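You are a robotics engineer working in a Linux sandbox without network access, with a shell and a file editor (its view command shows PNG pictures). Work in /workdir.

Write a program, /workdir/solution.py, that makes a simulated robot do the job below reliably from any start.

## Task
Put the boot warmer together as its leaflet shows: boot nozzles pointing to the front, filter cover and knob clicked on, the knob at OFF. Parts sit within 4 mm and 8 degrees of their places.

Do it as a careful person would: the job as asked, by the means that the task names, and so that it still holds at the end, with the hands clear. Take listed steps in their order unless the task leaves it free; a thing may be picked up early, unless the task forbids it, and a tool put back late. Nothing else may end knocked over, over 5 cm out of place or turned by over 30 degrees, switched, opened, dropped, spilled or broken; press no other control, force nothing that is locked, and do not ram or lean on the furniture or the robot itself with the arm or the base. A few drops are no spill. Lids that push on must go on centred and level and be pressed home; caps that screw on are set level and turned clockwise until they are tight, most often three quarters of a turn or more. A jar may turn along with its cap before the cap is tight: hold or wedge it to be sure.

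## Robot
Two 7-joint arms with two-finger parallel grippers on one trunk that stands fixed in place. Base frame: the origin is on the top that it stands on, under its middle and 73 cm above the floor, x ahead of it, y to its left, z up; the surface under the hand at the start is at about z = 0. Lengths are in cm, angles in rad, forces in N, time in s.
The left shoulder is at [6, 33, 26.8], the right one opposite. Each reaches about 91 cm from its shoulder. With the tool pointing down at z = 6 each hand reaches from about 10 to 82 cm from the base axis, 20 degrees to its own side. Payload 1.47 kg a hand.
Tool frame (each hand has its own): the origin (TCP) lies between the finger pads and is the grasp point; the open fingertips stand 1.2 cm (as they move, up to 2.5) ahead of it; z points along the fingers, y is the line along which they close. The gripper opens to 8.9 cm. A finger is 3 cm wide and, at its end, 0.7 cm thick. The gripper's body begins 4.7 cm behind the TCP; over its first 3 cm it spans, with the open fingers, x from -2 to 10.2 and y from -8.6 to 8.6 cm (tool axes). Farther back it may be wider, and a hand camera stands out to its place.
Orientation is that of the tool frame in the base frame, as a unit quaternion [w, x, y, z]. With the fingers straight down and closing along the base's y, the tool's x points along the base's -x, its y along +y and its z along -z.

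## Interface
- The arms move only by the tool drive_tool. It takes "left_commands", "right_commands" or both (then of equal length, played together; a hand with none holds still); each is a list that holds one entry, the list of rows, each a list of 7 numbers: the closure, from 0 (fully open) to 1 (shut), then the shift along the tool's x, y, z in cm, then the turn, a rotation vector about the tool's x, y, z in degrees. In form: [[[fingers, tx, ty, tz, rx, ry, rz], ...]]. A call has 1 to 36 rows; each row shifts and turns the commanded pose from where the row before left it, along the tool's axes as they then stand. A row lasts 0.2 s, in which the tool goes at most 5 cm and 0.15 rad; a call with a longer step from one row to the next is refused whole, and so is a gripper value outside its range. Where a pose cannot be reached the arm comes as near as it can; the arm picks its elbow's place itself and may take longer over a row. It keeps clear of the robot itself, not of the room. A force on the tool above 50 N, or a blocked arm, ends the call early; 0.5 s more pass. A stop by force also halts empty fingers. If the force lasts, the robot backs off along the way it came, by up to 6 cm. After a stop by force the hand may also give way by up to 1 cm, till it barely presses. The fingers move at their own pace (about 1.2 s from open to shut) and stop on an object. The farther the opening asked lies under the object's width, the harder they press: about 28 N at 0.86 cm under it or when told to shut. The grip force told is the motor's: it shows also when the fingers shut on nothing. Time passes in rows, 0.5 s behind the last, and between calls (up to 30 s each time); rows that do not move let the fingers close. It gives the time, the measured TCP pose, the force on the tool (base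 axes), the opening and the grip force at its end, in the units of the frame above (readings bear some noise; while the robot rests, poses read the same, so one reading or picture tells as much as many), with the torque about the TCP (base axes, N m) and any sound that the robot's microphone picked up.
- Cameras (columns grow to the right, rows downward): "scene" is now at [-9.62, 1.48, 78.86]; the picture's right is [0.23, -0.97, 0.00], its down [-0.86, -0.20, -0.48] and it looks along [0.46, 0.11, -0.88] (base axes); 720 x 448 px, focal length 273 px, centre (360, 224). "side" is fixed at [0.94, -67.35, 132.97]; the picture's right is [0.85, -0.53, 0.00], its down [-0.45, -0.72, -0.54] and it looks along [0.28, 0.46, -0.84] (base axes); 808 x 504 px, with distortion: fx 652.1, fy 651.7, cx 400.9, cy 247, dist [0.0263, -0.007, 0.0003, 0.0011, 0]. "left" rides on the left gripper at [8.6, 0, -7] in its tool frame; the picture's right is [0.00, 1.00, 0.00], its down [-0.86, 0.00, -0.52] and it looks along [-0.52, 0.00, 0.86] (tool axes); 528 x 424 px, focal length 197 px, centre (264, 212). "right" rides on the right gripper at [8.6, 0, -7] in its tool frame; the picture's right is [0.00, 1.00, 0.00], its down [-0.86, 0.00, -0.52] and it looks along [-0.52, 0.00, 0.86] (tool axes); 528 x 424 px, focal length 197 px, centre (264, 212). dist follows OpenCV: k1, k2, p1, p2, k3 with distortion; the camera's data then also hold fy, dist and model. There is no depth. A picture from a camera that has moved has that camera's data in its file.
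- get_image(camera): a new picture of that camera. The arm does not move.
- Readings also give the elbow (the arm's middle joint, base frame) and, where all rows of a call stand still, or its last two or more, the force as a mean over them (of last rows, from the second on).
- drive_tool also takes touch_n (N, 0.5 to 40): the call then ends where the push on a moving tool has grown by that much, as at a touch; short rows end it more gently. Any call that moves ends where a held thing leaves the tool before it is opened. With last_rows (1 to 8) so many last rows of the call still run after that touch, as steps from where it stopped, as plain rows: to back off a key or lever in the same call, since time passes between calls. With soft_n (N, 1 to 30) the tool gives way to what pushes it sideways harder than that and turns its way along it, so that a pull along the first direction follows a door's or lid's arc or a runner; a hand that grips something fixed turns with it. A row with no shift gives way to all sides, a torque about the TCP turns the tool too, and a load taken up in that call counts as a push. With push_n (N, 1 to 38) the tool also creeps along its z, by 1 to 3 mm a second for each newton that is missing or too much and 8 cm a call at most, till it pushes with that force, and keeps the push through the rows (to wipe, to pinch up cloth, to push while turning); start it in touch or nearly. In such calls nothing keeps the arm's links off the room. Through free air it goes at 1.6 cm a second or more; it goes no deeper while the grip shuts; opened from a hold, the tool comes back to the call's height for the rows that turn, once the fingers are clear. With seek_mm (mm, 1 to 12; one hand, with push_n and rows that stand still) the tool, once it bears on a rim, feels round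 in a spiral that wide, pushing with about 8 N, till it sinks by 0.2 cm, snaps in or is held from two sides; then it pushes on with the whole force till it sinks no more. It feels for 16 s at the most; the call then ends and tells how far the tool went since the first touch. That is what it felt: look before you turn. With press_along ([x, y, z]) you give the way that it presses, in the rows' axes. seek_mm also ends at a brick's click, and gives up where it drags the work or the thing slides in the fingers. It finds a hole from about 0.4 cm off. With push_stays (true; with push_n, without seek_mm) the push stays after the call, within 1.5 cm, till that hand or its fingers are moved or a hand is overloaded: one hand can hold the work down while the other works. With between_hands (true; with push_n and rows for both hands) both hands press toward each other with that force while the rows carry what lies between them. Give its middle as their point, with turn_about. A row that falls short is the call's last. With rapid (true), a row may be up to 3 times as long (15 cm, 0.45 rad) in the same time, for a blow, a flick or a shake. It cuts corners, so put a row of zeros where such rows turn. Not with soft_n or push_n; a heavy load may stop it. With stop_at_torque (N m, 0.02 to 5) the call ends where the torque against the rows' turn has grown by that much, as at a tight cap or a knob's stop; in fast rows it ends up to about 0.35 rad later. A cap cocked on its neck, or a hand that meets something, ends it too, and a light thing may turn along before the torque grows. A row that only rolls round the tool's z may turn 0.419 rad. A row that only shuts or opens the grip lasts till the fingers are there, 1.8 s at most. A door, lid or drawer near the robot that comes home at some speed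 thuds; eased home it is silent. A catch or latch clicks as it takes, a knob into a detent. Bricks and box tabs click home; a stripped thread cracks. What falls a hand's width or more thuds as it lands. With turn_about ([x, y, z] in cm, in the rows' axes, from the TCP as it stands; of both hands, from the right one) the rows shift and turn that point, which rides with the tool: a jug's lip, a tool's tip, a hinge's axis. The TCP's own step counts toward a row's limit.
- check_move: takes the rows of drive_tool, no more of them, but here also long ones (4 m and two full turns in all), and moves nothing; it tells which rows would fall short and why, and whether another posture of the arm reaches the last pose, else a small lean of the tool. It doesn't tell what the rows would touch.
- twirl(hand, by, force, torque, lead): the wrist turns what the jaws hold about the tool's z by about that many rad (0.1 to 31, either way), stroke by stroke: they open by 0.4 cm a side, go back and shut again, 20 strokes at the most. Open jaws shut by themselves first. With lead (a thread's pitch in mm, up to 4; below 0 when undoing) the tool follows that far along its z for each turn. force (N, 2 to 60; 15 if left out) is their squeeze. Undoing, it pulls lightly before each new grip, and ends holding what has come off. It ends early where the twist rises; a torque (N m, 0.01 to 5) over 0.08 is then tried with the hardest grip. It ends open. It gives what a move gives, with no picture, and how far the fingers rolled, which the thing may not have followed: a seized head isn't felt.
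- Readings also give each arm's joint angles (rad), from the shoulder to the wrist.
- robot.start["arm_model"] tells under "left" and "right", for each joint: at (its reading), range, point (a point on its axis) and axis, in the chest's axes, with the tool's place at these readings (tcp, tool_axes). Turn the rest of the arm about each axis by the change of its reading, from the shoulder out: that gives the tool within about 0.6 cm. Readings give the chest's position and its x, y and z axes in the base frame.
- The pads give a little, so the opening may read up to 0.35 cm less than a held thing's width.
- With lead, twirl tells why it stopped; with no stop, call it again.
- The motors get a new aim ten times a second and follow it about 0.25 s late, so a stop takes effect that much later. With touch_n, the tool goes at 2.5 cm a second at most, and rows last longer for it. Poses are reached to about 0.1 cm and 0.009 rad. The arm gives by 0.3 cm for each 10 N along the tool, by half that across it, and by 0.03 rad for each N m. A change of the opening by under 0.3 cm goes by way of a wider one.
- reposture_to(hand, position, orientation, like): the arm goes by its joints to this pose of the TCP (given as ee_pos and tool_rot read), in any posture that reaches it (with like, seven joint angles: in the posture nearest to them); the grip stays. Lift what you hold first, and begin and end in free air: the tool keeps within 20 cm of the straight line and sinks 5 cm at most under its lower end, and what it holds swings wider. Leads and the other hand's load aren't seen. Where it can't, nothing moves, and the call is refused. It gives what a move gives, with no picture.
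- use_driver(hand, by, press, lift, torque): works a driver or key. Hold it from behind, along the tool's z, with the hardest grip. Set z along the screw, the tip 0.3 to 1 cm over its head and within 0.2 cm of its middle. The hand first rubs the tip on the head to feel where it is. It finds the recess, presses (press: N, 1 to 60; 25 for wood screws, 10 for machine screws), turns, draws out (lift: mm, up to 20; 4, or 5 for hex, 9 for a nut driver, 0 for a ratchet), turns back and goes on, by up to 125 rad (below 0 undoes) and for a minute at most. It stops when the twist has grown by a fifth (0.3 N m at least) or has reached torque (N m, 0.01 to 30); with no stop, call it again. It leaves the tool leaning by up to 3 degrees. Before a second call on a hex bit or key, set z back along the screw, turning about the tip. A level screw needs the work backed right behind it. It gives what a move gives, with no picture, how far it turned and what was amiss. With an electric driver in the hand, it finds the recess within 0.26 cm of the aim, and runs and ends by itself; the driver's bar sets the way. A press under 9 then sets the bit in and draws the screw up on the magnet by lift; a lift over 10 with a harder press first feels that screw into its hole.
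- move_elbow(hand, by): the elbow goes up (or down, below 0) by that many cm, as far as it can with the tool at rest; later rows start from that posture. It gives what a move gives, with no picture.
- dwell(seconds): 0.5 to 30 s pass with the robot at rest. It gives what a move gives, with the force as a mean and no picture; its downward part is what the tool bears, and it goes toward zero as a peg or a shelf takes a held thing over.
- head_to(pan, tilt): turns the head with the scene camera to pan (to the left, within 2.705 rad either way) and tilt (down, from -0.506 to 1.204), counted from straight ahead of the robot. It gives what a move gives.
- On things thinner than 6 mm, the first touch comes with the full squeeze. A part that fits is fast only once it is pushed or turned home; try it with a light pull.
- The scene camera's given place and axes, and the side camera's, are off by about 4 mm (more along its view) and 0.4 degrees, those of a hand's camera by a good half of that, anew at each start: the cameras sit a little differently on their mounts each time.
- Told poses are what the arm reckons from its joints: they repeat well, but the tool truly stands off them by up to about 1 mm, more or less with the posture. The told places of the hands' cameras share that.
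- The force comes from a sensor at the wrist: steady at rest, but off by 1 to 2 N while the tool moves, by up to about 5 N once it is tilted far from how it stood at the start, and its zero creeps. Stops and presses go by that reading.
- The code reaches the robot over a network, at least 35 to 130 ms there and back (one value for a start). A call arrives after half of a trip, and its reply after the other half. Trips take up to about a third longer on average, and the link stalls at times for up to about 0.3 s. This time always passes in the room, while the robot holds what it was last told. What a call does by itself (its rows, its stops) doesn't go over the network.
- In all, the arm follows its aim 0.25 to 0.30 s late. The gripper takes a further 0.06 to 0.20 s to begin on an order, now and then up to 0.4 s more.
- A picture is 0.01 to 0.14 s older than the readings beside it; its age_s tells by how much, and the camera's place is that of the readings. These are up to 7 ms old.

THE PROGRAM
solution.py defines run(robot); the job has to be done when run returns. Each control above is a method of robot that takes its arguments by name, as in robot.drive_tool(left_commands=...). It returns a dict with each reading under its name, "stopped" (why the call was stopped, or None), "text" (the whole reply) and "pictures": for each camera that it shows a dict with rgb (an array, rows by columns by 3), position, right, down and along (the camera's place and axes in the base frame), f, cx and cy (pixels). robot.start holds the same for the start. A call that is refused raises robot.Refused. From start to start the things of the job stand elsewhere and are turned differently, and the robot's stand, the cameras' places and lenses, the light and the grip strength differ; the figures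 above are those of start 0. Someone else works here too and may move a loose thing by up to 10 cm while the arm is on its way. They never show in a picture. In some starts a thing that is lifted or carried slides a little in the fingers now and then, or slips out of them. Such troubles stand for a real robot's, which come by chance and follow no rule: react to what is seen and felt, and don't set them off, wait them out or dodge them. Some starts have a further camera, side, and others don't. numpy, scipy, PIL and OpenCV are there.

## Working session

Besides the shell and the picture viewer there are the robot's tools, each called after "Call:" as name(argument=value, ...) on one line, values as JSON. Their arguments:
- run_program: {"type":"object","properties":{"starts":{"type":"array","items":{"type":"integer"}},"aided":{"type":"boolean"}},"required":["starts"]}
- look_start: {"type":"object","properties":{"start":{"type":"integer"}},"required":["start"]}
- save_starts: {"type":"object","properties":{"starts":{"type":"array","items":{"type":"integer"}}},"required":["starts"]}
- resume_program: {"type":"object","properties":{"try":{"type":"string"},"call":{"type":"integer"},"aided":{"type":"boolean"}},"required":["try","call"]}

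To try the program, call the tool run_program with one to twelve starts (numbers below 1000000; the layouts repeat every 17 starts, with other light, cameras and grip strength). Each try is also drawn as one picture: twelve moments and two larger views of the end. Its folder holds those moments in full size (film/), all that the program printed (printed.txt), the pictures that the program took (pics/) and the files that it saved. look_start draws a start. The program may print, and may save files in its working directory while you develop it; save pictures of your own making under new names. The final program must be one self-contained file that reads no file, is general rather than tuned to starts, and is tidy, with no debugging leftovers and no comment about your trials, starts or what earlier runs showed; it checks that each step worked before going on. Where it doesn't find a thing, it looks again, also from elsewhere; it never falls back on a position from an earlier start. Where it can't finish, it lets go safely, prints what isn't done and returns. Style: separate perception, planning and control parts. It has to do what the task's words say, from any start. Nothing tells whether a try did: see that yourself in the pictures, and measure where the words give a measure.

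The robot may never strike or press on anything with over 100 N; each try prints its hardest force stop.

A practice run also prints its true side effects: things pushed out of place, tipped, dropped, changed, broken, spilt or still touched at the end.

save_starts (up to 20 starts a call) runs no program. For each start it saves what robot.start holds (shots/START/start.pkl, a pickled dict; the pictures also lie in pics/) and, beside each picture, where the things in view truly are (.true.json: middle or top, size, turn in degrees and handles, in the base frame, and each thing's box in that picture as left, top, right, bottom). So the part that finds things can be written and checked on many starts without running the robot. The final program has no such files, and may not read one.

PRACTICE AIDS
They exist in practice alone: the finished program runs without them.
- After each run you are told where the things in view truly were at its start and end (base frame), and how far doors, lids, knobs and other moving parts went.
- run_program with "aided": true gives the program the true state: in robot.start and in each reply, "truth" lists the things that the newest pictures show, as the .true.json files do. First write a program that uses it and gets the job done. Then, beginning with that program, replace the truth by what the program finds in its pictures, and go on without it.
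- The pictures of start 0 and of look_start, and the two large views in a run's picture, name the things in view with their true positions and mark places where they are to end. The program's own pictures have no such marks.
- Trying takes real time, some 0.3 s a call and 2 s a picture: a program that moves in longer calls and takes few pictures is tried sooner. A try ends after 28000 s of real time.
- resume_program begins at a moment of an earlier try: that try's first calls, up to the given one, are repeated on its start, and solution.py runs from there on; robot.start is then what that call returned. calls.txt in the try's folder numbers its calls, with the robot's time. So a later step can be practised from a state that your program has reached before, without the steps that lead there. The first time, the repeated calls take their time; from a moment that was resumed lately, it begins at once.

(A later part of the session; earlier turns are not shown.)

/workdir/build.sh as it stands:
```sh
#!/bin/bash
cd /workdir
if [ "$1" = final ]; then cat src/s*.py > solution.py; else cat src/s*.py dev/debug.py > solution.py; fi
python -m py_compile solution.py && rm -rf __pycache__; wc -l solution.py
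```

Call:
run_program(starts=[182,183,184,185,186,180,170,171,173,176,179,178])

```text
start 182: the program ran to its end; ended at 798 s after 429 calls; force stops 0; side effects: none; picture: runs/019_start182/film.png
truly, at the start (base frame, cm): boot tube middle [49.5, 20.8, 6.6], turned 31.0 degrees; boot tube middle [47.2, -61.7, 6.6], turned 170.0 degrees; boot tube middle [10.6, -6.2, 2.1], turned 112.0 degrees; boot tube middle [50.5, -29.7, 6.6], turned 97.0 degrees; boot nozzle middle [38.0, 21.0, 4.7], turned -90.0 degrees; glove tube middle [22.0, 21.0, 6.0], turned 170.0 degrees; glove paddle middle [34.3, 6.0, 6.0], turned -168.0 degrees; boot nozzle middle [38.0, -57.0, 4.7], turned -90.0 degrees; glove tube middle [33.3, -37.0, 6.0], turned -67.0 degrees; glove paddle middle [16.8, -27.8, 4.8], turned -89.0 degrees; air filter middle [27.4, 16.5, 3.7], turned -90.0 degrees; drip trough middle [17.6, -50.9, 2.1], turned 15.0 degrees; filter cover middle [27.4, 5.0, 2.3], turned -90.0 degrees; timer knob middle [26.7, -59.2, 2.2], turned -65.0 degrees; boot warmer base middle [34.4, -18.0, 5.3], turned -90.0 degrees; boot warmer board middle [37.9, -18.0, 1.4], turned -90.0 degrees
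truly, at the end (base frame, cm): boot tube middle [41.0, -12.8, 20.0], turned 0.0 degrees; boot tube middle [41.0, -23.2, 11.4], turned 180.0 degrees; boot tube middle [41.0, -23.3, 20.0], turned 0.0 degrees; boot tube middle [41.0, -12.8, 11.4], turned 90.0 degrees; boot nozzle middle [39.1, -23.3, 26.7], turned -91.0 degrees; glove tube middle [35.4, -30.2, 10.8], turned 90.0 degrees; glove paddle middle [35.3, -5.7, 18.2], turned -90.0 degrees; boot nozzle middle [39.1, -12.8, 26.7], turned -90.0 degrees; glove tube middle [35.4, -5.7, 10.8], turned 0.0 degrees; glove paddle middle [35.4, -30.2, 18.2], turned 89.0 degrees; air filter middle [33.9, -13.8, 7.3], turned -90.0 degrees; drip trough middle [27.6, -17.9, 8.4], turned 90.0 degrees; filter cover middle [33.9, -13.8, 9.3], turned -90.0 degrees; timer knob middle [33.9, -23.2, 9.2], turned -89.0 degrees
The boot warmer is put together.

start 183: the program ran to its end; ended at 657 s after 385 calls; force stops 0; side effects: none; picture: runs/019_start183/film.png
truly, at the start (base frame, cm): boot tube middle [48.4, 26.4, 6.6], turned 170.0 degrees; boot tube middle [49.2, 0.4, 6.6], turned -134.0 degrees; boot tube middle [49.7, 49.7, 6.6], turned 160.0 degrees; boot tube middle [49.3, -14.5, 6.6], turned 167.0 degrees; boot nozzle middle [38.0, 51.0, 4.7], turned -90.0 degrees; glove tube middle [18.4, 32.4, 4.8], turned -11.0 degrees; glove paddle middle [42.7, 43.7, 6.0], turned -94.0 degrees; boot nozzle middle [38.0, -27.0, 4.7], turned -90.0 degrees; glove tube middle [18.8, 11.5, 4.8], turned -132.0 degrees; glove paddle middle [17.0, -1.5, 4.8], turned 11.0 degrees; air filter middle [27.4, 46.5, 3.7], turned -90.0 degrees; drip trough middle [18.7, -18.6, 2.1], turned -162.0 degrees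; filter cover middle [27.4, 35.0, 2.3], turned -90.0 degrees; timer knob middle [28.9, -31.1, 2.2], turned 50.0 degrees; boot warmer base middle [34.4, 12.0, 5.3], turned -90.0 degrees; boot warmer board middle [37.9, 12.0, 1.4], turned -90.0 degrees
truly, at the end (base frame, cm): boot tube middle [41.0, 17.2, 11.4], turned 180.0 degrees; boot tube middle [41.0, 6.8, 11.4], turned -90.0 degrees; boot tube middle [41.1, 17.3, 20.0], turned 90.0 degrees; boot tube middle [41.0, 6.8, 20.0], turned 180.0 degrees; boot nozzle middle [39.2, 17.3, 26.7], turned -90.0 degrees; glove tube middle [35.4, -0.2, 10.8], turned -91.0 degrees; glove paddle middle [35.4, 24.2, 18.2], turned -90.0 degrees; boot nozzle middle [39.0, 6.8, 26.7], turned -91.0 degrees; glove tube middle [35.4, 24.2, 10.8], turned 0.0 degrees; glove paddle middle [35.5, -0.2, 18.2], turned 89.0 degrees; air filter middle [33.9, 16.2, 7.3], turned -90.0 degrees; drip trough middle [27.6, 12.0, 8.4], turned -90.0 degrees; filter cover middle [33.9, 16.2, 9.3], turned 90.0 degrees; timer knob middle [33.9, 6.8, 9.2], turned -88.0 degrees; ball holder middle [10.9, -58.0, 1.3], turned -90.0 degrees; dryer ball middle [28.7, -59.7, 2.6], turned 137.0 degrees
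The boot warmer is put together.

start 184: the program ran to its end; ended at 705 s after 398 calls; force stops 0; side effects: none; picture: runs/019_start184/film.png
truly, at the start (base frame, cm): boot tube middle [18.2, 25.4, 5.4], turned 141.0 degrees; boot tube middle [18.0, -18.2, 5.4], turned -92.0 degrees; boot tube middle [48.8, 9.5, 6.6], turned 65.0 degrees; boot tube middle [49.5, -0.2, 6.6], turned -7.0 degrees; boot nozzle middle [38.0, 41.0, 4.7], turned -90.0 degrees; glove tube middle [42.5, 31.7, 6.0], turned 170.0 degrees; glove paddle middle [56.9, 37.4, 4.8], turned 53.0 degrees; boot nozzle middle [38.0, -37.0, 4.7], turned -90.0 degrees; glove tube middle [55.8, -31.9, 4.8], turned -82.0 degrees; glove paddle middle [50.1, -22.1, 6.0], turned 85.0 degrees; air filter middle [27.4, 36.5, 3.7], turned -90.0 degrees; drip trough middle [26.7, -25.3, 2.4], turned -90.0 degrees; filter cover middle [27.4, 25.0, 2.3], turned -90.0 degrees; timer knob middle [26.7, -41.0, 2.2], turned 47.0 degrees; boot warmer base middle [34.4, 2.0, 5.3], turned -90.0 degrees; boot warmer board middle [37.9, 2.0, 1.4], turned -90.0 degrees
truly, at the end (base frame, cm): boot tube middle [41.0, -3.1, 20.0], turned -180.0 degrees; boot tube middle [40.9, 7.2, 20.0], turned -90.0 degrees; boot tube middle [41.0, -3.2, 11.4], turned 91.0 degrees; boot tube middle [40.9, 7.2, 11.4], turned 0.0 degrees; boot nozzle middle [39.1, -3.1, 26.7], turned -90.0 degrees; glove tube middle [35.4, 14.2, 10.8], turned -179.0 degrees; glove paddle middle [35.4, -10.2, 18.2], turned -89.0 degrees; boot nozzle middle [39.0, 7.3, 26.7], turned -90.0 degrees; glove tube middle [35.4, -10.2, 10.8], turned -89.0 degrees; glove paddle middle [35.4, 14.1, 18.2], turned 91.0 degrees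; air filter middle [33.9, 6.2, 7.3], turned -90.0 degrees; drip trough middle [27.5, 2.0, 8.4], turned -90.0 degrees; filter cover middle [33.9, 6.2, 9.3], turned -90.0 degrees; timer knob middle [33.9, -3.2, 9.2], turned -87.0 degrees; ball holder middle [10.9, -68.0, 1.3], turned -90.0 degrees; dryer ball middle [28.2, -61.1, 2.6], turned -176.0 degrees
Setback: the right hand didn't get through: stopped (right hand): the held thing left the tool; the commanded pose is now the measured one.
The boot warmer is put together.

start 185: the program ran to its end; ended at 1077 s after 558 calls; force stops 0; side effects: none; picture: runs/019_start185/film.png
truly, at the start (base frame, cm): boot tube middle [34.9, 39.7, 5.4], turned 5.0 degrees; boot tube middle [18.4, -43.7, 5.4], turned 121.0 degrees; boot tube middle [49.5, -6.8, 6.6], turned 83.0 degrees; boot tube middle [35.1, -55.5, 5.4], turned -169.0 degrees; boot nozzle middle [38.0, 31.0, 4.7], turned -90.0 degrees; glove tube middle [17.2, 19.9, 4.8], turned -154.0 degrees; glove paddle middle [63.6, 16.1, 1.3], turned 102.0 degrees; boot nozzle middle [38.0, -47.0, 4.7], turned -90.0 degrees; glove tube middle [16.4, -26.9, 1.5], turned 124.0 degrees; glove paddle middle [47.2, -38.4, 6.0], turned -81.0 degrees; air filter middle [27.4, 26.5, 3.7], turned -90.0 degrees; drip trough middle [26.7, -35.3, 2.4], turned -90.0 degrees; filter cover middle [27.4, 15.0, 2.3], turned -90.0 degrees; timer knob middle [29.5, -49.3, 2.2], turned 151.0 degrees; boot warmer base middle [34.4, -8.0, 5.3], turned -90.0 degrees; boot warmer board middle [37.9, -8.0, 1.4], turned -90.0 degrees
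truly, at the end (base frame, cm): boot tube middle [41.1, -2.7, 20.0], turned -90.0 degrees; boot tube middle [40.9, -13.2, 20.0], turned 180.0 degrees; boot tube middle [41.0, -2.8, 11.4], turned 90.0 degrees; boot tube middle [41.0, -13.2, 11.4], turned -90.0 degrees; boot nozzle middle [39.0, -13.2, 26.7], turned -91.0 degrees; glove tube middle [35.4, 4.2, 10.8], turned 90.0 degrees; glove paddle middle [35.4, -20.2, 18.2], turned 90.0 degrees; boot nozzle middle [39.2, -2.7, 26.7], turned -90.0 degrees; glove tube middle [35.4, -20.2, 10.8], turned 90.0 degrees; glove paddle middle [35.4, 4.2, 18.2], turned -90.0 degrees; air filter middle [33.9, -3.8, 7.3], turned -90.0 degrees; drip trough middle [27.6, -7.9, 8.4], turned 90.0 degrees; filter cover middle [33.9, -3.8, 9.3], turned -90.0 degrees; timer knob middle [33.9, -13.2, 9.2], turned -88.0 degrees; dryer ball middle [28.2, -71.1, 2.6], turned -176.0 degrees; ball holder middle [10.9, -78.0, 1.3], turned -90.0 degrees
Setback: the left hand didn't get through: stopped (left hand): the held thing left the tool; the commanded pose is now the measured one.
The boot warmer is put together.

start 186: the program ran to its end; ended at 706 s after 374 calls; force stops 0; side effects: bd trough is still touched; picture: runs/019_start186/film.png
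truly, at the start (base frame, cm): boot tube middle [50.5, 11.6, 6.6], turned -69.0 degrees; boot tube middle [48.6, -45.5, 6.6], turned -178.0 degrees; boot tube middle [50.1, 34.0, 6.6], turned 71.0 degrees; boot tube middle [47.5, -26.5, 6.6], turned 61.0 degrees; boot nozzle middle [38.0, 36.0, 4.7], turned -90.0 degrees; glove tube middle [34.5, 43.5, 4.8], turned -48.0 degrees; glove paddle middle [23.7, 39.1, 6.0], turned -120.0 degrees; boot nozzle middle [38.0, -42.0, 4.7], turned -90.0 degrees; glove tube middle [33.3, -50.6, 4.8], turned -49.0 degrees; glove paddle middle [35.7, -34.8, 6.0], turned -145.0 degrees; air filter middle [27.4, 31.5, 3.7], turned -90.0 degrees; drip trough middle [17.8, -37.1, 1.2], turned -93.0 degrees; filter cover middle [25.5, 19.5, 2.3], turned 40.0 degrees; timer knob middle [26.7, -44.2, 2.2], turned -65.0 degrees; boot warmer base middle [34.4, -3.0, 5.3], turned -90.0 degrees; boot warmer board middle [37.9, -3.0, 1.4], turned -90.0 degrees
truly, at the end (base frame, cm): boot tube middle [50.5, 11.6, 6.6], turned -69.0 degrees; boot tube middle [48.6, -45.5, 6.6], turned -178.0 degrees; boot tube middle [50.1, 34.0, 6.6], turned 71.0 degrees; boot tube middle [47.5, -26.5, 6.6], turned 61.0 degrees; boot nozzle middle [38.0, 36.0, 4.7], turned -90.0 degrees; glove tube middle [34.5, 43.5, 4.8], turned -48.0 degrees; glove paddle middle [23.7, 39.1, 6.0], turned -120.0 degrees; boot nozzle middle [38.0, -42.0, 4.7], turned -90.0 degrees; glove tube middle [33.3, -50.6, 4.8], turned -49.0 degrees; glove paddle middle [35.7, -34.8, 6.0], turned -145.0 degrees; air filter middle [33.9, 1.2, 7.3], turned -90.0 degrees; drip trough middle [16.2, -60.0, 34.7], turned 110.0 degrees; filter cover middle [33.9, 1.2, 9.3], turned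 90.0 degrees; timer knob middle [33.9, -8.2, 9.2], turned -90.0 degrees; dryer ball middle [28.2, -66.1, 2.6], turned -176.0 degrees; ball holder middle [10.9, -73.0, 1.3], turned -90.0 degrees
Setback: the drip trough isn't as it was.
Setback: the drip trough isn't as it was.
Setback: the grip on the drip trough failed.
Stopped because the drip trough fails again and again. Not done: drip trough, left lower boot tube, right lower boot tube, left upper boot tube, right upper boot tube, left boot nozzle, right boot nozzle, left glove tube, right glove tube, left glove paddle, right glove paddle.

start 180: the program ran to its end; ended at 628 s after 370 calls; force stops 0; side effects: none; picture: runs/019_start180/film.png
truly, at the start (base frame, cm): boot tube middle [17.9, 17.8, 5.4], turned 56.0 degrees; boot tube middle [48.0, -51.7, 6.6], turned -129.0 degrees; boot tube middle [44.7, 21.5, 6.6], turned 154.0 degrees; boot tube middle [58.1, -35.6, 5.4], turned -62.0 degrees; boot nozzle middle [38.0, 31.0, 4.7], turned -90.0 degrees; glove tube middle [52.9, 24.8, 6.0], turned -13.0 degrees; glove paddle middle [47.3, 31.3, 6.0], turned -19.0 degrees; boot nozzle middle [38.0, -47.0, 4.7], turned -90.0 degrees; glove tube middle [20.0, -36.7, 4.8], turned -23.0 degrees; glove paddle middle [34.5, -33.2, 6.0], turned 147.0 degrees; air filter middle [27.4, 26.5, 3.7], turned -90.0 degrees; drip trough middle [26.7, -35.3, 2.4], turned -90.0 degrees; filter cover middle [27.4, 15.0, 2.3], turned -90.0 degrees; timer knob middle [26.7, -49.2, 2.2], turned -65.0 degrees; boot warmer base middle [34.4, -8.0, 5.3], turned -90.0 degrees; boot warmer board middle [37.9, -8.0, 1.4], turned -90.0 degrees
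truly, at the end (base frame, cm): boot tube middle [41.1, -13.2, 20.0], turned 90.0 degrees; boot tube middle [41.0, -13.2, 11.4], turned -90.0 degrees; boot tube middle [41.0, -2.8, 20.0], turned 90.0 degrees; boot tube middle [41.0, -2.7, 11.4], turned 0.0 degrees; boot nozzle middle [39.1, -13.1, 26.7], turned -89.0 degrees; glove tube middle [35.4, 4.2, 10.8], turned 0.0 degrees; glove paddle middle [35.5, -20.2, 18.2], turned -90.0 degrees; boot nozzle middle [39.0, -2.7, 26.7], turned -90.0 degrees; glove tube middle [35.4, -20.2, 10.8], turned -90.0 degrees; glove paddle middle [35.3, 4.3, 18.2], turned -90.0 degrees; air filter middle [33.8, -3.7, 7.3], turned -90.0 degrees; drip trough middle [27.6, -7.9, 8.4], turned 90.0 degrees; filter cover middle [33.9, -3.8, 9.3], turned -90.0 degrees; timer knob middle [33.9, -13.2, 9.2], turned -88.0 degrees; dryer ball middle [28.2, -71.1, 2.6], turned -176.0 degrees; ball holder middle [10.9, -78.0, 1.3], turned -90.0 degrees
The boot warmer is put together.

start 170: the program ran to its end; ended at 1458 s after 713 calls; force stops 0; side effects: none; picture: runs/019_start170/film.png
truly, at the start (base frame, cm): boot tube middle [35.2, 55.4, 2.1], turned 162.0 degrees; boot tube middle [46.5, -18.3, 6.6], turned 61.0 degrees; boot tube middle [52.1, 31.8, 6.6], turned -54.0 degrees; boot tube middle [46.8, -32.4, 6.6], turned -164.0 degrees; boot nozzle middle [38.0, 41.0, 4.7], turned -90.0 degrees; glove tube middle [34.1, 28.6, 6.0], turned 112.0 degrees; glove paddle middle [32.8, 21.3, 6.0], turned -61.0 degrees; boot nozzle middle [38.0, -37.0, 4.7], turned -90.0 degrees; glove tube middle [57.8, -22.5, 4.8], turned 78.0 degrees; glove paddle middle [64.7, -36.8, 1.3], turned -103.0 degrees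; air filter middle [27.4, 36.5, 3.7], turned -90.0 degrees; drip trough middle [22.5, -26.5, 2.4], turned -34.0 degrees; filter cover middle [27.4, 25.0, 2.3], turned -90.0 degrees; timer knob middle [26.7, -39.2, 2.2], turned -65.0 degrees; boot warmer base middle [34.4, 2.0, 5.3], turned -90.0 degrees; boot warmer board middle [37.9, 2.0, 1.4], turned -90.0 degrees
truly, at the end (base frame, cm): boot tube middle [41.0, -3.2, 20.0], turned 1.0 degrees; boot tube middle [41.0, 7.2, 11.4], turned 90.0 degrees; boot tube middle [41.0, 7.3, 20.0], turned -90.0 degrees; boot tube middle [41.0, -3.2, 11.4], turned -89.0 degrees; boot nozzle middle [61.6, 34.0, 3.5], turned -90.0 degrees; glove tube middle [34.1, 28.6, 6.0], turned 112.0 degrees; glove paddle middle [59.9, 48.0, 4.8], turned -1.0 degrees; boot nozzle middle [39.0, 7.2, 26.7], turned -90.0 degrees; glove tube middle [57.8, -22.5, 4.8], turned 78.0 degrees; glove paddle middle [64.7, -36.8, 1.3], turned -103.0 degrees; air filter middle [34.0, 6.2, 7.3], turned -90.0 degrees; drip trough middle [27.6, 2.0, 8.4], turned 90.0 degrees; filter cover middle [33.9, 6.2, 9.3], turned -90.0 degrees; timer knob middle [33.9, -3.2, 9.2], turned -89.0 degrees; ball holder middle [10.9, -68.0, 1.3], turned -90.0 degrees; dryer ball middle [28.2, -61.1, 2.6], turned -176.0 degrees
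Setback: the right boot nozzle doesn't go in.
Setback: the right boot nozzle doesn't go in.
Setback: the right boot nozzle doesn't go in.
Setback: the right boot nozzle doesn't go in.
Setback: the right boot nozzle doesn't go in.
Stopped because the right boot nozzle fails again and again. Not done: right boot nozzle, left glove tube, right glove tube, left glove paddle, right glove paddle.

start 171: the program ran to its end; ended at 1720 s after 825 calls; force stops 0; side effects: none; picture: runs/019_start171/film.png
truly, at the start (base frame, cm): boot tube middle [49.5, -5.6, 6.6], turned -174.0 degrees; boot tube middle [36.3, -61.4, 2.1], turned -2.0 degrees; boot tube middle [48.5, 13.2, 6.6], turned -26.0 degrees; boot tube middle [48.8, -29.5, 6.6], turned 31.0 degrees; boot nozzle middle [38.0, 31.0, 4.7], turned -90.0 degrees; glove tube middle [36.1, 10.9, 6.0], turned -157.0 degrees; glove paddle middle [29.3, 37.5, 4.8], turned 32.0 degrees; boot nozzle middle [38.0, -47.0, 4.7], turned -90.0 degrees; glove tube middle [18.8, -27.7, 4.8], turned -50.0 degrees; glove paddle middle [49.9, -18.8, 6.0], turned 61.0 degrees; air filter middle [27.4, 26.5, 3.7], turned -90.0 degrees; drip trough middle [21.6, -38.5, 2.4], turned -148.0 degrees; filter cover middle [28.9, 15.1, 2.3], turned -113.0 degrees; timer knob middle [27.8, -51.0, 2.2], turned 120.0 degrees; boot warmer base middle [34.4, -8.0, 5.3], turned -90.0 degrees; boot warmer board middle [37.9, -8.0, 1.4], turned -90.0 degrees
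truly, at the end (base frame, cm): boot tube middle [41.0, -2.8, 11.4], turned 180.0 degrees; boot tube middle [41.0, -13.3, 20.0], turned -180.0 degrees; boot tube middle [41.0, -2.7, 20.0], turned 0.0 degrees; boot tube middle [41.0, -13.2, 11.4], turned 90.0 degrees; boot nozzle middle [39.0, -13.3, 26.7], turned -90.0 degrees; glove tube middle [38.4, -19.2, 13.0], turned -83.0 degrees; glove paddle middle [35.5, 4.1, 18.2], turned 90.0 degrees; boot nozzle middle [39.1, -2.7, 26.7], turned -90.0 degrees; glove tube middle [35.4, 4.2, 10.8], turned 0.0 degrees; glove paddle middle [28.6, -20.3, 9.5], turned -96.0 degrees; air filter middle [33.9, -3.8, 7.3], turned -90.0 degrees; drip trough middle [27.6, -7.9, 8.4], turned -90.0 degrees; filter cover middle [33.9, -3.8, 9.3], turned -90.0 degrees; timer knob middle [33.9, -13.2, 9.2], turned -91.0 degrees; dryer ball middle [28.2, -71.1, 2.6], turned -176.0 degrees; ball holder middle [10.9, -78.0, 1.3], turned -90.0 degrees
Setback: the left hand didn't get through: stopped (left hand): the held thing left the tool; the commanded pose is now the measured one.
Setback: the glove tube isn't as it was.
Setback: the right glove paddle doesn't go in.
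Setback: the right hand didn't get through: stopped (right hand): the held thing left the tool; the commanded pose is now the measured one.
Setback: the right glove paddle doesn't go in.
Setback: the right glove paddle doesn't go in.
Setback: the right glove paddle isn't in its place.
Setback: the right glove paddle isn't in its place.
Stopped because the right glove paddle fails again and again. Not done: right glove paddle.

start 173: the program ran to its end; ended at 976 s after 502 calls; force stops 0; side effects: none; picture: runs/019_start173/film.png
truly, at the start (base frame, cm): boot tube middle [45.9, 38.2, 6.6], turned -15.0 degrees; boot tube middle [34.4, -20.0, 6.6], turned -79.0 degrees; boot tube middle [62.6, 47.7, 2.1], turned 106.0 degrees; boot tube middle [27.2, -35.9, 5.4], turned 152.0 degrees; boot nozzle middle [38.0, 51.0, 4.7], turned -90.0 degrees; glove tube middle [15.2, 25.5, 1.5], turned -95.0 degrees; glove paddle middle [18.7, 36.5, 4.8], turned 77.0 degrees; boot nozzle middle [38.0, -27.0, 4.7], turned -90.0 degrees; glove tube middle [51.7, -2.9, 6.0], turned 82.0 degrees; glove paddle middle [60.5, -22.9, 1.3], turned -98.0 degrees; air filter middle [27.4, 46.5, 3.7], turned -90.0 degrees; drip trough middle [19.4, -3.8, 1.9], turned -84.0 degrees; filter cover middle [27.4, 35.0, 2.3], turned -90.0 degrees; timer knob middle [25.8, -27.9, 2.2], turned 112.0 degrees; dryer ball middle [36.0, -55.2, 2.6], turned -35.0 degrees; boot warmer base middle [34.4, 12.0, 5.3], turned -90.0 degrees
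truly, at the end (base frame, cm): boot tube middle [41.0, 17.2, 11.4], turned 0.0 degrees; boot tube middle [41.0, 6.8, 11.4], turned -90.0 degrees; boot tube middle [41.0, 6.9, 20.0], turned 179.0 degrees; boot tube middle [41.0, 17.3, 20.0], turned 90.0 degrees; boot nozzle middle [39.2, 17.3, 26.7], turned -90.0 degrees; glove tube middle [35.4, -0.2, 10.8], turned 90.0 degrees; glove paddle middle [35.5, 24.3, 18.2], turned 91.0 degrees; boot nozzle middle [39.1, 6.9, 26.7], turned -91.0 degrees; glove tube middle [35.4, 24.2, 10.8], turned -90.0 degrees; glove paddle middle [35.4, -0.1, 18.2], turned -90.0 degrees; air filter middle [33.9, 16.3, 7.3], turned -90.0 degrees; drip trough middle [27.5, 12.1, 8.4], turned -90.0 degrees; filter cover middle [33.9, 16.2, 9.3], turned -90.0 degrees; timer knob middle [33.9, 6.8, 9.2], turned -91.0 degrees; ball holder middle [10.9, -58.0, 1.3], turned -90.0 degrees; dryer ball middle [28.7, -59.7, 2.6], turned 137.0 degrees
Setback: the filter cover isn't as it was.
The boot warmer is put together.

start 176: the program ran to its end; ended at 838 s after 470 calls; force stops 0; side effects: none; picture: runs/019_start176/film.png
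truly, at the start (base frame, cm): boot tube middle [46.3, 31.5, 6.6], turned -126.0 degrees; boot tube middle [49.1, -28.7, 6.6], turned 13.0 degrees; boot tube middle [11.0, 20.7, 2.1], turned -168.0 degrees; boot tube middle [49.5, -36.0, 6.6], turned -149.0 degrees; boot nozzle middle [38.0, 41.0, 4.7], turned -90.0 degrees; glove tube middle [21.5, 33.0, 6.0], turned -116.0 degrees; glove paddle middle [26.0, 52.3, 1.3], turned -3.0 degrees; boot nozzle middle [38.0, -37.0, 4.7], turned -90.0 degrees; glove tube middle [57.4, -33.7, 4.8], turned 119.0 degrees; glove paddle middle [26.3, -19.5, 6.0], turned -124.0 degrees; air filter middle [27.4, 36.5, 3.7], turned -90.0 degrees; drip trough middle [17.1, -18.6, 1.2], turned 90.0 degrees; filter cover middle [27.4, 25.0, 2.3], turned -90.0 degrees; timer knob middle [26.7, -39.2, 2.2], turned -65.0 degrees; boot warmer base middle [34.4, 2.0, 5.3], turned -90.0 degrees; boot warmer leaflet middle [65.1, 12.0, 13.3], turned -89.0 degrees
truly, at the end (base frame, cm): boot tube middle [41.0, 7.2, 20.0], turned -180.0 degrees; boot tube middle [41.0, -3.2, 11.4], turned 90.0 degrees; boot tube middle [41.0, -3.2, 20.0], turned 0.0 degrees; boot tube middle [41.0, 7.2, 11.4], turned -90.0 degrees; boot nozzle middle [39.1, 7.2, 26.7], turned -90.0 degrees; glove tube middle [35.4, -10.2, 10.8], turned 180.0 degrees; glove paddle middle [35.4, -10.2, 18.2], turned -90.0 degrees; boot nozzle middle [39.1, -3.1, 26.7], turned -91.0 degrees; glove tube middle [35.4, 14.2, 10.8], turned 90.0 degrees; glove paddle middle [35.4, 14.2, 18.2], turned -89.0 degrees; air filter middle [33.9, 6.2, 7.3], turned -90.0 degrees; drip trough middle [27.7, 2.0, 8.4], turned 90.0 degrees; filter cover middle [33.9, 6.2, 9.3], turned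 -90.0 degrees; timer knob middle [33.9, -3.2, 9.2], turned -91.0 degrees; ball holder middle [10.9, -68.0, 1.3], turned -90.0 degrees; dryer ball middle [28.2, -61.1, 2.6], turned -176.0 degrees
Setback: the drip trough isn't as it was.
The boot warmer is put together.

start 179: the program ran to its end; ended at 807 s after 462 calls; force stops 0; side effects: none; picture: runs/019_start179/film.png
truly, at the start (base frame, cm): boot tube middle [56.3, 39.5, 5.4], turned -92.0 degrees; boot tube middle [58.1, -15.2, 5.4], turned -162.0 degrees; boot tube middle [50.2, 14.6, 6.6], turned -3.0 degrees; boot tube middle [11.6, -24.2, 2.1], turned -93.0 degrees; boot nozzle middle [38.0, 51.0, 4.7], turned -90.0 degrees; glove tube middle [33.5, 43.1, 6.0], turned -179.0 degrees; glove paddle middle [36.1, 58.5, 4.8], turned 21.0 degrees; boot nozzle middle [38.0, -27.0, 4.7], turned -90.0 degrees; glove tube middle [33.7, -15.5, 6.0], turned 167.0 degrees; glove paddle middle [49.8, -6.7, 6.0], turned -178.0 degrees; air filter middle [27.4, 46.5, 3.7], turned -90.0 degrees; drip trough middle [16.6, -12.0, 2.0], turned 144.0 degrees; filter cover middle [27.4, 35.0, 2.3], turned -90.0 degrees; timer knob middle [26.7, -29.2, 2.2], turned -65.0 degrees; dryer ball middle [36.0, -55.2, 2.6], turned -35.0 degrees; dryer ball middle [28.2, -51.1, 2.6], turned -176.0 degrees
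truly, at the end (base frame, cm): boot tube middle [41.0, 6.8, 11.4], turned -90.0 degrees; boot tube middle [41.1, 17.2, 20.0], turned -91.0 degrees; boot tube middle [41.1, 17.2, 11.4], turned 0.0 degrees; boot tube middle [41.0, 6.8, 20.0], turned 180.0 degrees; boot nozzle middle [39.2, 17.2, 26.7], turned -91.0 degrees; glove tube middle [35.4, 24.2, 10.8], turned 180.0 degrees; glove paddle middle [35.5, 24.2, 18.2], turned 89.0 degrees; boot nozzle middle [39.1, 6.8, 26.7], turned -90.0 degrees; glove tube middle [35.5, -0.2, 10.8], turned -180.0 degrees; glove paddle middle [35.5, -0.2, 18.2], turned 90.0 degrees; air filter middle [33.9, 16.2, 7.3], turned -90.0 degrees; drip trough middle [27.6, 12.0, 8.4], turned -90.0 degrees; filter cover middle [33.9, 16.2, 9.3], turned 90.0 degrees; timer knob middle [33.9, 6.8, 9.2], turned -90.0 degrees; ball holder middle [10.9, -58.0, 1.3], turned -90.0 degrees; dryer ball middle [28.7, -59.7, 2.6], turned 137.0 degrees
The boot warmer is put together.

start 178: the program ran to its end; ended at 1085 s after 558 calls; force stops 0; side effects: none; picture: runs/019_start178/film.png
truly, at the start (base frame, cm): boot tube middle [50.6, 15.1, 6.6], turned -79.0 degrees; boot tube middle [46.0, -31.5, 6.6], turned 38.0 degrees; boot tube middle [34.4, 16.6, 6.6], turned 0.0 degrees; boot tube middle [50.6, -6.6, 6.6], turned -14.0 degrees; boot nozzle middle [38.0, 36.0, 4.7], turned -90.0 degrees; glove tube middle [35.3, 26.7, 6.0], turned 14.0 degrees; glove paddle middle [32.9, 44.4, 4.8], turned -65.0 degrees; boot nozzle middle [38.0, -42.0, 4.7], turned -90.0 degrees; glove tube middle [48.5, -12.7, 6.0], turned -95.0 degrees; glove paddle middle [59.4, -35.0, 1.3], turned 68.0 degrees; air filter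 middle [26.9, 33.0, 3.7], turned 83.0 degrees; drip trough middle [23.4, -29.4, 2.4], turned 33.0 degrees; filter cover middle [27.4, 20.0, 2.3], turned -90.0 degrees; timer knob middle [26.7, -44.2, 2.2], turned -65.0 degrees; boot warmer base middle [34.4, -3.0, 5.3], turned -90.0 degrees; boot warmer leaflet middle [64.7, -3.0, 13.3], turned -90.0 degrees
truly, at the end (base frame, cm): boot tube middle [40.9, 2.2, 20.0], turned -90.0 degrees; boot tube middle [41.0, -8.2, 11.4], turned 90.0 degrees; boot tube middle [41.0, -8.2, 20.0], turned 0.0 degrees; boot tube middle [41.0, 2.2, 11.4], turned 0.0 degrees; boot nozzle middle [39.1, -8.2, 26.7], turned -90.0 degrees; glove tube middle [35.4, 9.2, 10.8], turned 90.0 degrees; glove paddle middle [35.4, 9.1, 18.2], turned -90.0 degrees; boot nozzle middle [39.0, 2.3, 26.7], turned -90.0 degrees; glove tube middle [35.4, -15.2, 10.8], turned -90.0 degrees; glove paddle middle [35.3, -15.3, 18.2], turned -90.0 degrees; air filter middle [33.9, 1.2, 7.3], turned 90.0 degrees; drip trough middle [27.6, -3.0, 8.4], turned 90.0 degrees; filter cover middle [33.9, 1.2, 9.3], turned -90.0 degrees; timer knob middle [33.9, -8.2, 9.2], turned -88.0 degrees; dryer ball middle [28.2, -66.1, 2.6], turned -176.0 degrees; ball holder middle [10.9, -73.0, 1.3], turned -90.0 degrees
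Setback: the boot tube didn't come up.
Setback: the left hand didn't get through: stopped (left hand): the held thing left the tool; the commanded pose is now the measured one.
Setback: the right hand didn't get through: stopped in row 4 (right hand): the held thing left the tool; the commanded pose is now the measured one.
Setback: the right hand didn't get through: stopped in row 4 (right hand): the held thing left the tool; the commanded pose is now the measured one.
The boot warmer is put together.
```

View /workdir/runs/019_start186/film.png

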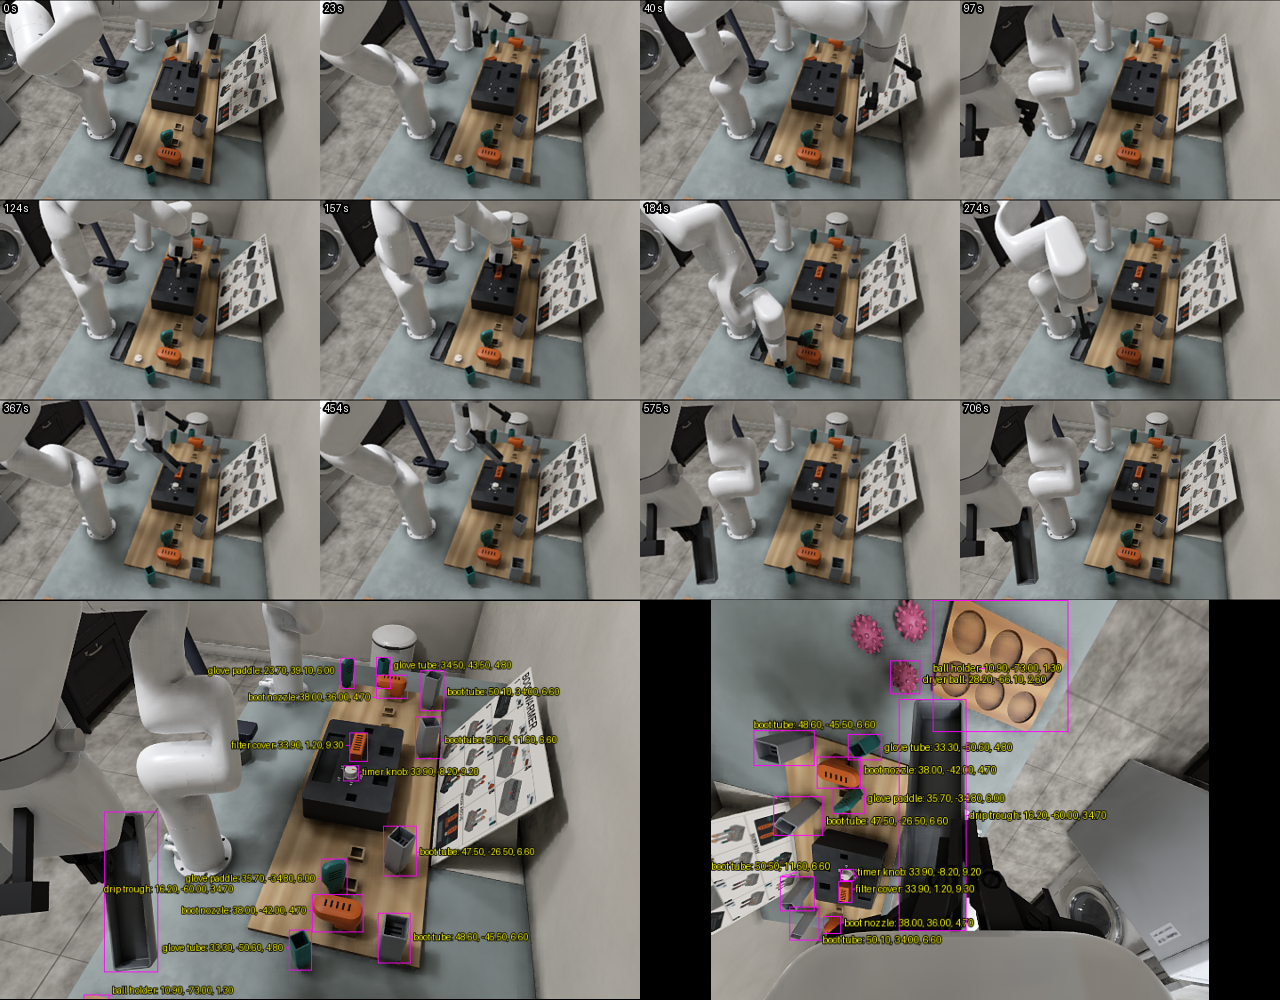

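```bash
cd /workdir; ls runs/019_start186 runs/019_start186/pics | head -30; ls runs/019_start186/pics | wc -l; cat runs/019_start186/pics/$(ls runs/019_start186/pics | grep json | tail -1)
```

```text
runs/019_start186:
calls.txt
film
film.png
pics
printed.txt
solution.py

runs/019_start186/pics:
000_left.json
000_left.png
000_right.json
000_right.png
000_scene.json
000_scene.png
000_side.json
000_side.png
007_left.json
007_left.png
010_left.json
010_left.png
012_left.json
012_left.png
017_right.json
017_right.png
019_right.json
019_right.png
022_right.json
022_right.png
025_right.json
302
{"position": [61.68, -46.8, 41.9], "right": [0.001, -1.0, 0.0011], "down": [-0.9057, -0.0004, 0.424], "along": [-0.424, -0.0013, -0.9057], "f": 197.1, "cx": 264.0, "cy": 212.0, "age_s": 0.053}
```

View /workdir/runs/019_start170/film.png

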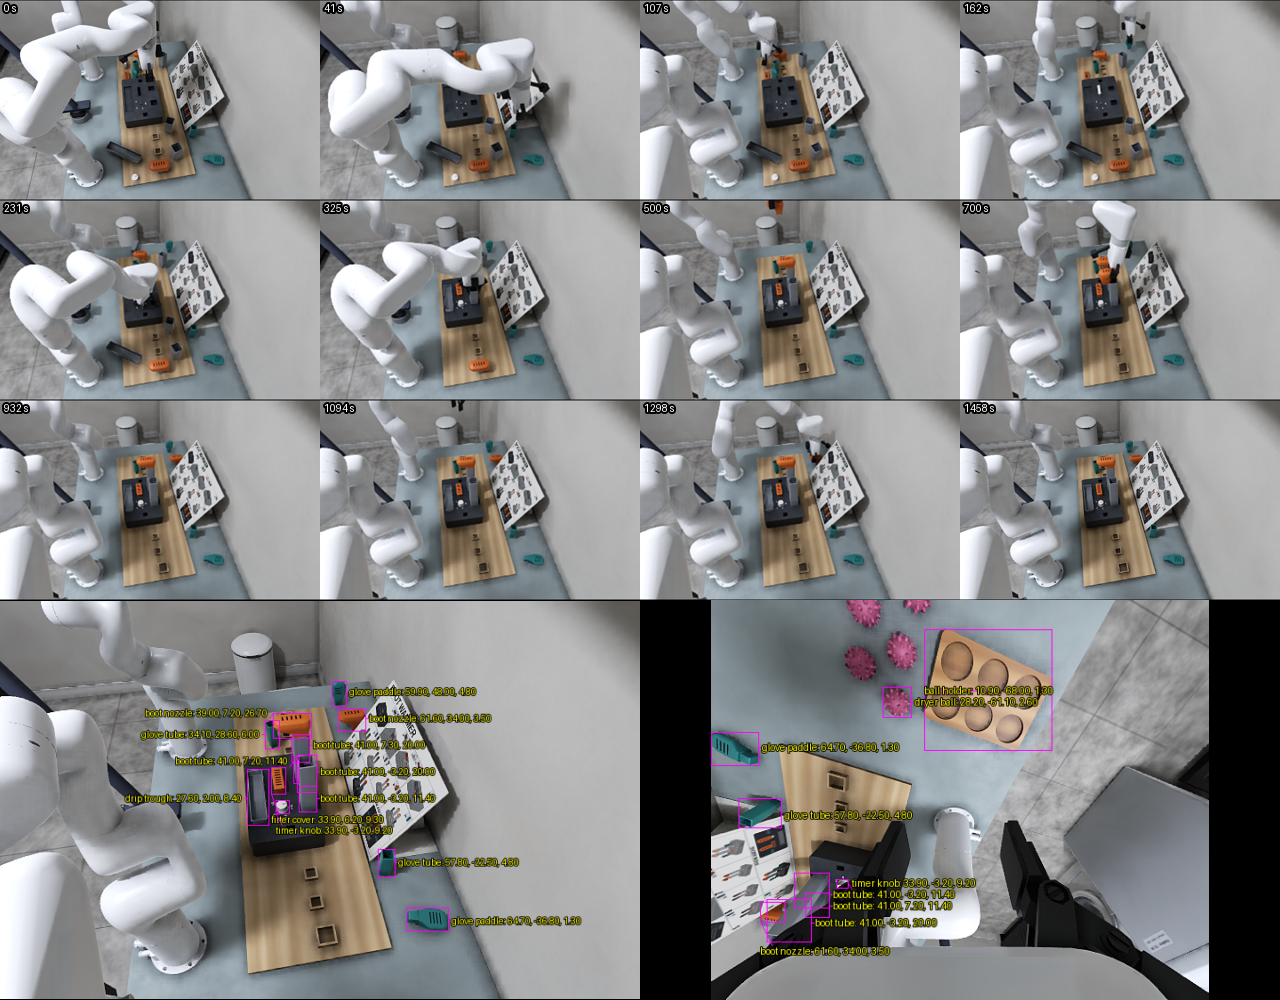

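View /workdir/runs/019_start171/film.png

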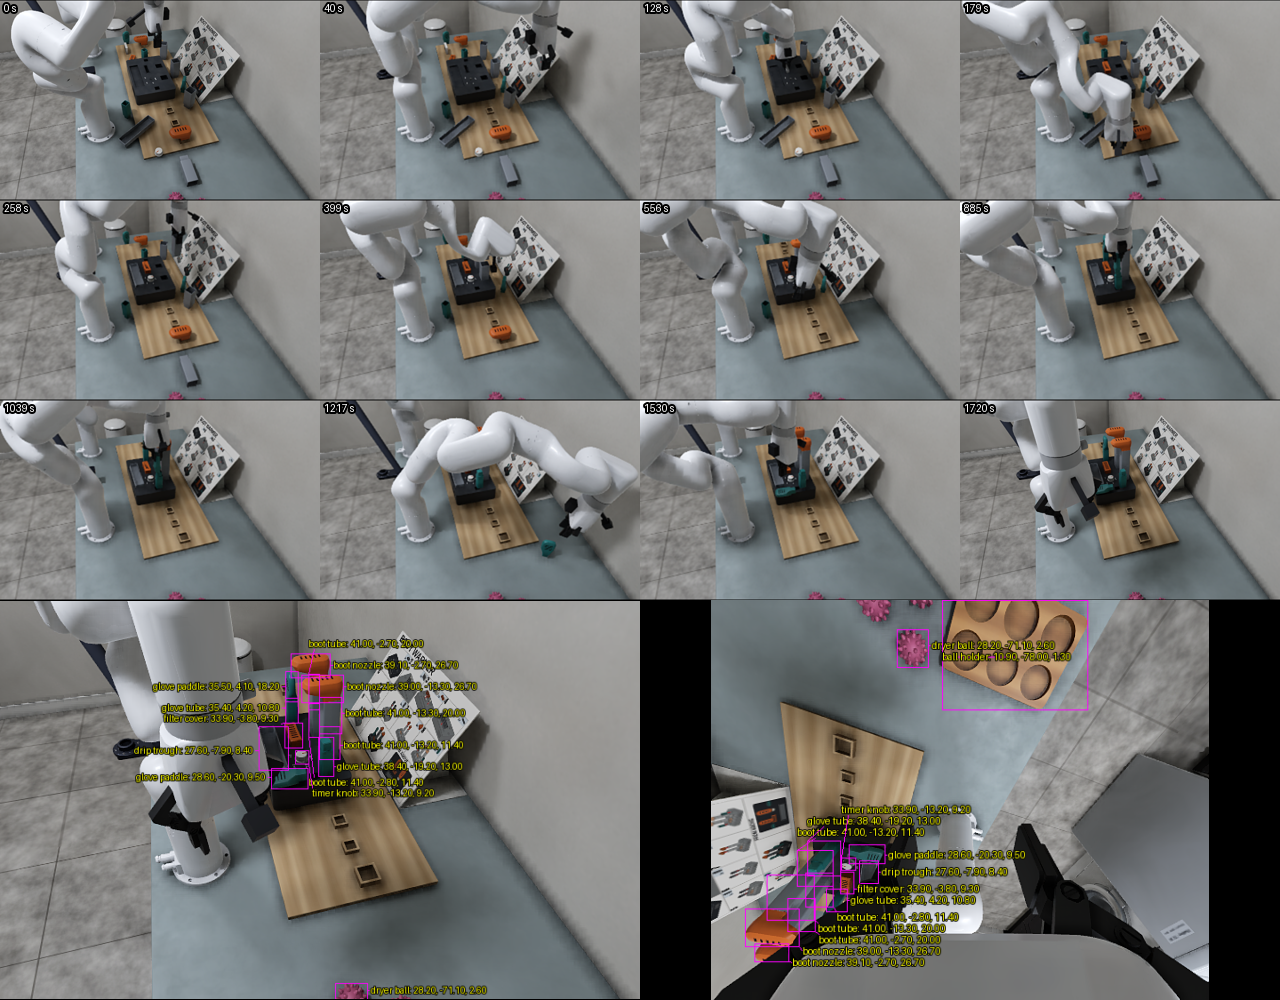

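```bash
cd /workdir && ./build.sh
```

```text
2619 solution.py
```

Call:
run_program(starts=[186,170,171], aided=true)

```text
start 186: the program ran to its end; ended at 900 s after 483 calls; force stops 0; side effects: none; picture: runs/020_start186/film.png
truly, at the start (base frame, cm): boot tube middle [50.5, 11.6, 6.6], turned -69.0 degrees; boot tube middle [48.6, -45.5, 6.6], turned -178.0 degrees; boot tube middle [50.1, 34.0, 6.6], turned 71.0 degrees; boot tube middle [47.5, -26.5, 6.6], turned 61.0 degrees; boot nozzle middle [38.0, 36.0, 4.7], turned -90.0 degrees; glove tube middle [34.5, 43.5, 4.8], turned -48.0 degrees; glove paddle middle [23.7, 39.1, 6.0], turned -120.0 degrees; boot nozzle middle [38.0, -42.0, 4.7], turned -90.0 degrees; glove tube middle [33.3, -50.6, 4.8], turned -49.0 degrees; glove paddle middle [35.7, -34.8, 6.0], turned -145.0 degrees; air filter middle [27.4, 31.5, 3.7], turned -90.0 degrees; drip trough middle [17.8, -37.1, 1.2], turned -93.0 degrees; filter cover middle [25.5, 19.5, 2.3], turned 40.0 degrees; timer knob middle [26.7, -44.2, 2.2], turned -65.0 degrees; boot warmer base middle [34.4, -3.0, 5.3], turned -90.0 degrees; boot warmer board middle [37.9, -3.0, 1.4], turned -90.0 degrees
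truly, at the end (base frame, cm): boot tube middle [41.1, 2.0, 20.0], turned -91.0 degrees; boot tube middle [40.9, -8.3, 11.4], turned -91.0 degrees; boot tube middle [40.9, -8.3, 20.0], turned -1.0 degrees; boot tube middle [41.1, 2.0, 11.4], turned 89.0 degrees; boot nozzle middle [39.2, 2.0, 26.7], turned -90.0 degrees; glove tube middle [35.1, -15.3, 10.8], turned 179.0 degrees; glove paddle middle [35.2, -15.3, 18.2], turned 89.0 degrees; boot nozzle middle [39.0, -8.2, 26.7], turned -91.0 degrees; glove tube middle [35.5, 9.1, 10.8], turned 90.0 degrees; glove paddle middle [35.5, 9.1, 18.2], turned -90.0 degrees; air filter middle [33.9, 1.1, 7.3], turned -90.0 degrees; drip trough middle [27.6, -2.9, 8.4], turned 89.0 degrees; filter cover middle [33.9, 1.2, 9.3], turned 89.0 degrees; timer knob middle [33.8, -8.2, 9.2], turned -92.0 degrees; dryer ball middle [28.2, -66.1, 2.6], turned -176.0 degrees; ball holder middle [10.9, -73.0, 1.3], turned -90.0 degrees
Setback: the drip trough isn't as it was.
The boot warmer is put together.
[123 views, 1303s, cpu 258s]

start 170: the program ran to its end; ended at 1112 s after 573 calls; force stops 0; side effects: none; picture: runs/020_start170/film.png
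truly, at the start (base frame, cm): boot tube middle [35.2, 55.4, 2.1], turned 162.0 degrees; boot tube middle [46.5, -18.3, 6.6], turned 61.0 degrees; boot tube middle [52.1, 31.8, 6.6], turned -54.0 degrees; boot tube middle [46.8, -32.4, 6.6], turned -164.0 degrees; boot nozzle middle [38.0, 41.0, 4.7], turned -90.0 degrees; glove tube middle [34.1, 28.6, 6.0], turned 112.0 degrees; glove paddle middle [32.8, 21.3, 6.0], turned -61.0 degrees; boot nozzle middle [38.0, -37.0, 4.7], turned -90.0 degrees; glove tube middle [57.8, -22.5, 4.8], turned 78.0 degrees; glove paddle middle [64.7, -36.8, 1.3], turned -103.0 degrees; air filter middle [27.4, 36.5, 3.7], turned -90.0 degrees; drip trough middle [22.5, -26.5, 2.4], turned -34.0 degrees; filter cover middle [27.4, 25.0, 2.3], turned -90.0 degrees; timer knob middle [26.7, -39.2, 2.2], turned -65.0 degrees; boot warmer base middle [34.4, 2.0, 5.3], turned -90.0 degrees; boot warmer board middle [37.9, 2.0, 1.4], turned -90.0 degrees
truly, at the end (base frame, cm): boot tube middle [40.1, -3.9, 20.0], turned -3.0 degrees; boot tube middle [40.7, 6.5, 11.4], turned 86.0 degrees; boot tube middle [40.8, 6.5, 20.0], turned -94.0 degrees; boot tube middle [40.1, -3.8, 11.4], turned -93.0 degrees; boot nozzle middle [38.9, 6.6, 26.7], turned -93.0 degrees; glove tube middle [35.5, 13.8, 10.8], turned 177.0 degrees; glove paddle middle [35.5, 13.8, 18.2], turned 87.0 degrees; boot nozzle middle [38.1, -3.8, 26.7], turned -93.0 degrees; glove tube middle [34.1, -10.5, 10.8], turned 87.0 degrees; glove paddle middle [34.0, -10.5, 18.2], turned -93.0 degrees; air filter middle [33.5, 5.9, 7.3], turned -93.0 degrees; drip trough middle [27.1, 2.1, 8.4], turned 87.0 degrees; filter cover middle [33.6, 6.0, 9.3], turned -93.0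 degrees; timer knob middle [33.0, -3.4, 9.2], turned -93.0 degrees; ball holder middle [10.9, -68.0, 1.3], turned -90.0 degrees; dryer ball middle [28.2, -61.1, 2.6], turned -176.0 degrees
Setback: the right hand didn't get through: stopped (right hand): the held thing left the tool; the commanded pose is now the measured one.
Setback: the grip on the filter cover failed.
Setback: the left hand didn't get through: stopped in row 8 (left hand): the held thing left the tool; the commanded pose is now the measured one.
Setback: the glove paddle didn't come up.
The boot warmer is put together.
[135 views, 1546s, cpu 261s]

start 171: the program ran to its end; ended at 992 s after 520 calls; force stops 0; side effects: none; picture: runs/020_start171/film.png
truly, at the start (base frame, cm): boot tube middle [49.5, -5.6, 6.6], turned -174.0 degrees; boot tube middle [36.3, -61.4, 2.1], turned -2.0 degrees; boot tube middle [48.5, 13.2, 6.6], turned -26.0 degrees; boot tube middle [48.8, -29.5, 6.6], turned 31.0 degrees; boot nozzle middle [38.0, 31.0, 4.7], turned -90.0 degrees; glove tube middle [36.1, 10.9, 6.0], turned -157.0 degrees; glove paddle middle [29.3, 37.5, 4.8], turned 32.0 degrees; boot nozzle middle [38.0, -47.0, 4.7], turned -90.0 degrees; glove tube middle [18.8, -27.7, 4.8], turned -50.0 degrees; glove paddle middle [49.9, -18.8, 6.0], turned 61.0 degrees; air filter middle [27.4, 26.5, 3.7], turned -90.0 degrees; drip trough middle [21.6, -38.5, 2.4], turned -148.0 degrees; filter cover middle [28.9, 15.1, 2.3], turned -113.0 degrees; timer knob middle [27.8, -51.0, 2.2], turned 120.0 degrees; boot warmer base middle [34.4, -8.0, 5.3], turned -90.0 degrees; boot warmer board middle [37.9, -8.0, 1.4], turned -90.0 degrees
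truly, at the end (base frame, cm): boot tube middle [41.0, -2.8, 11.4], turned -180.0 degrees; boot tube middle [41.1, -13.1, 20.0], turned 180.0 degrees; boot tube middle [41.0, -2.7, 20.0], turned -90.0 degrees; boot tube middle [41.0, -13.2, 11.4], turned 90.0 degrees; boot nozzle middle [39.2, -13.1, 26.7], turned -90.0 degrees; glove tube middle [35.4, 4.2, 10.8], turned -90.0 degrees; glove paddle middle [35.5, -20.1, 18.2], turned -90.0 degrees; boot nozzle middle [39.1, -2.7, 26.7], turned -91.0 degrees; glove tube middle [35.4, -20.2, 10.8], turned -180.0 degrees; glove paddle middle [35.4, 4.2, 18.2], turned -90.0 degrees; air filter middle [33.9, -3.8, 7.3], turned -89.0 degrees; drip trough middle [27.6, -8.0, 8.4], turned -90.0 degrees; filter cover middle [33.9, -3.8, 9.3], turned -90.0 degrees; timer knob middle [33.9, -13.2, 9.2], turned -91.0 degrees; dryer ball middle [28.2, -71.1, 2.6], turned -176.0 degrees; ball holder middle [10.9, -78.0, 1.3], turned -90.0 degrees
Setback: the drip trough isn't as it was.
Setback: the right hand didn't get through: stopped in row 3 (right hand): the held thing left the tool; the commanded pose is now the measured one.
Setback: the boot tube didn't come up.
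Setback: the left hand didn't get through: stopped in row 7 (left hand): the held thing left the tool; the commanded pose is now the measured one.
The boot warmer is put together.
[124 views, 1364s, cpu 198s]
```

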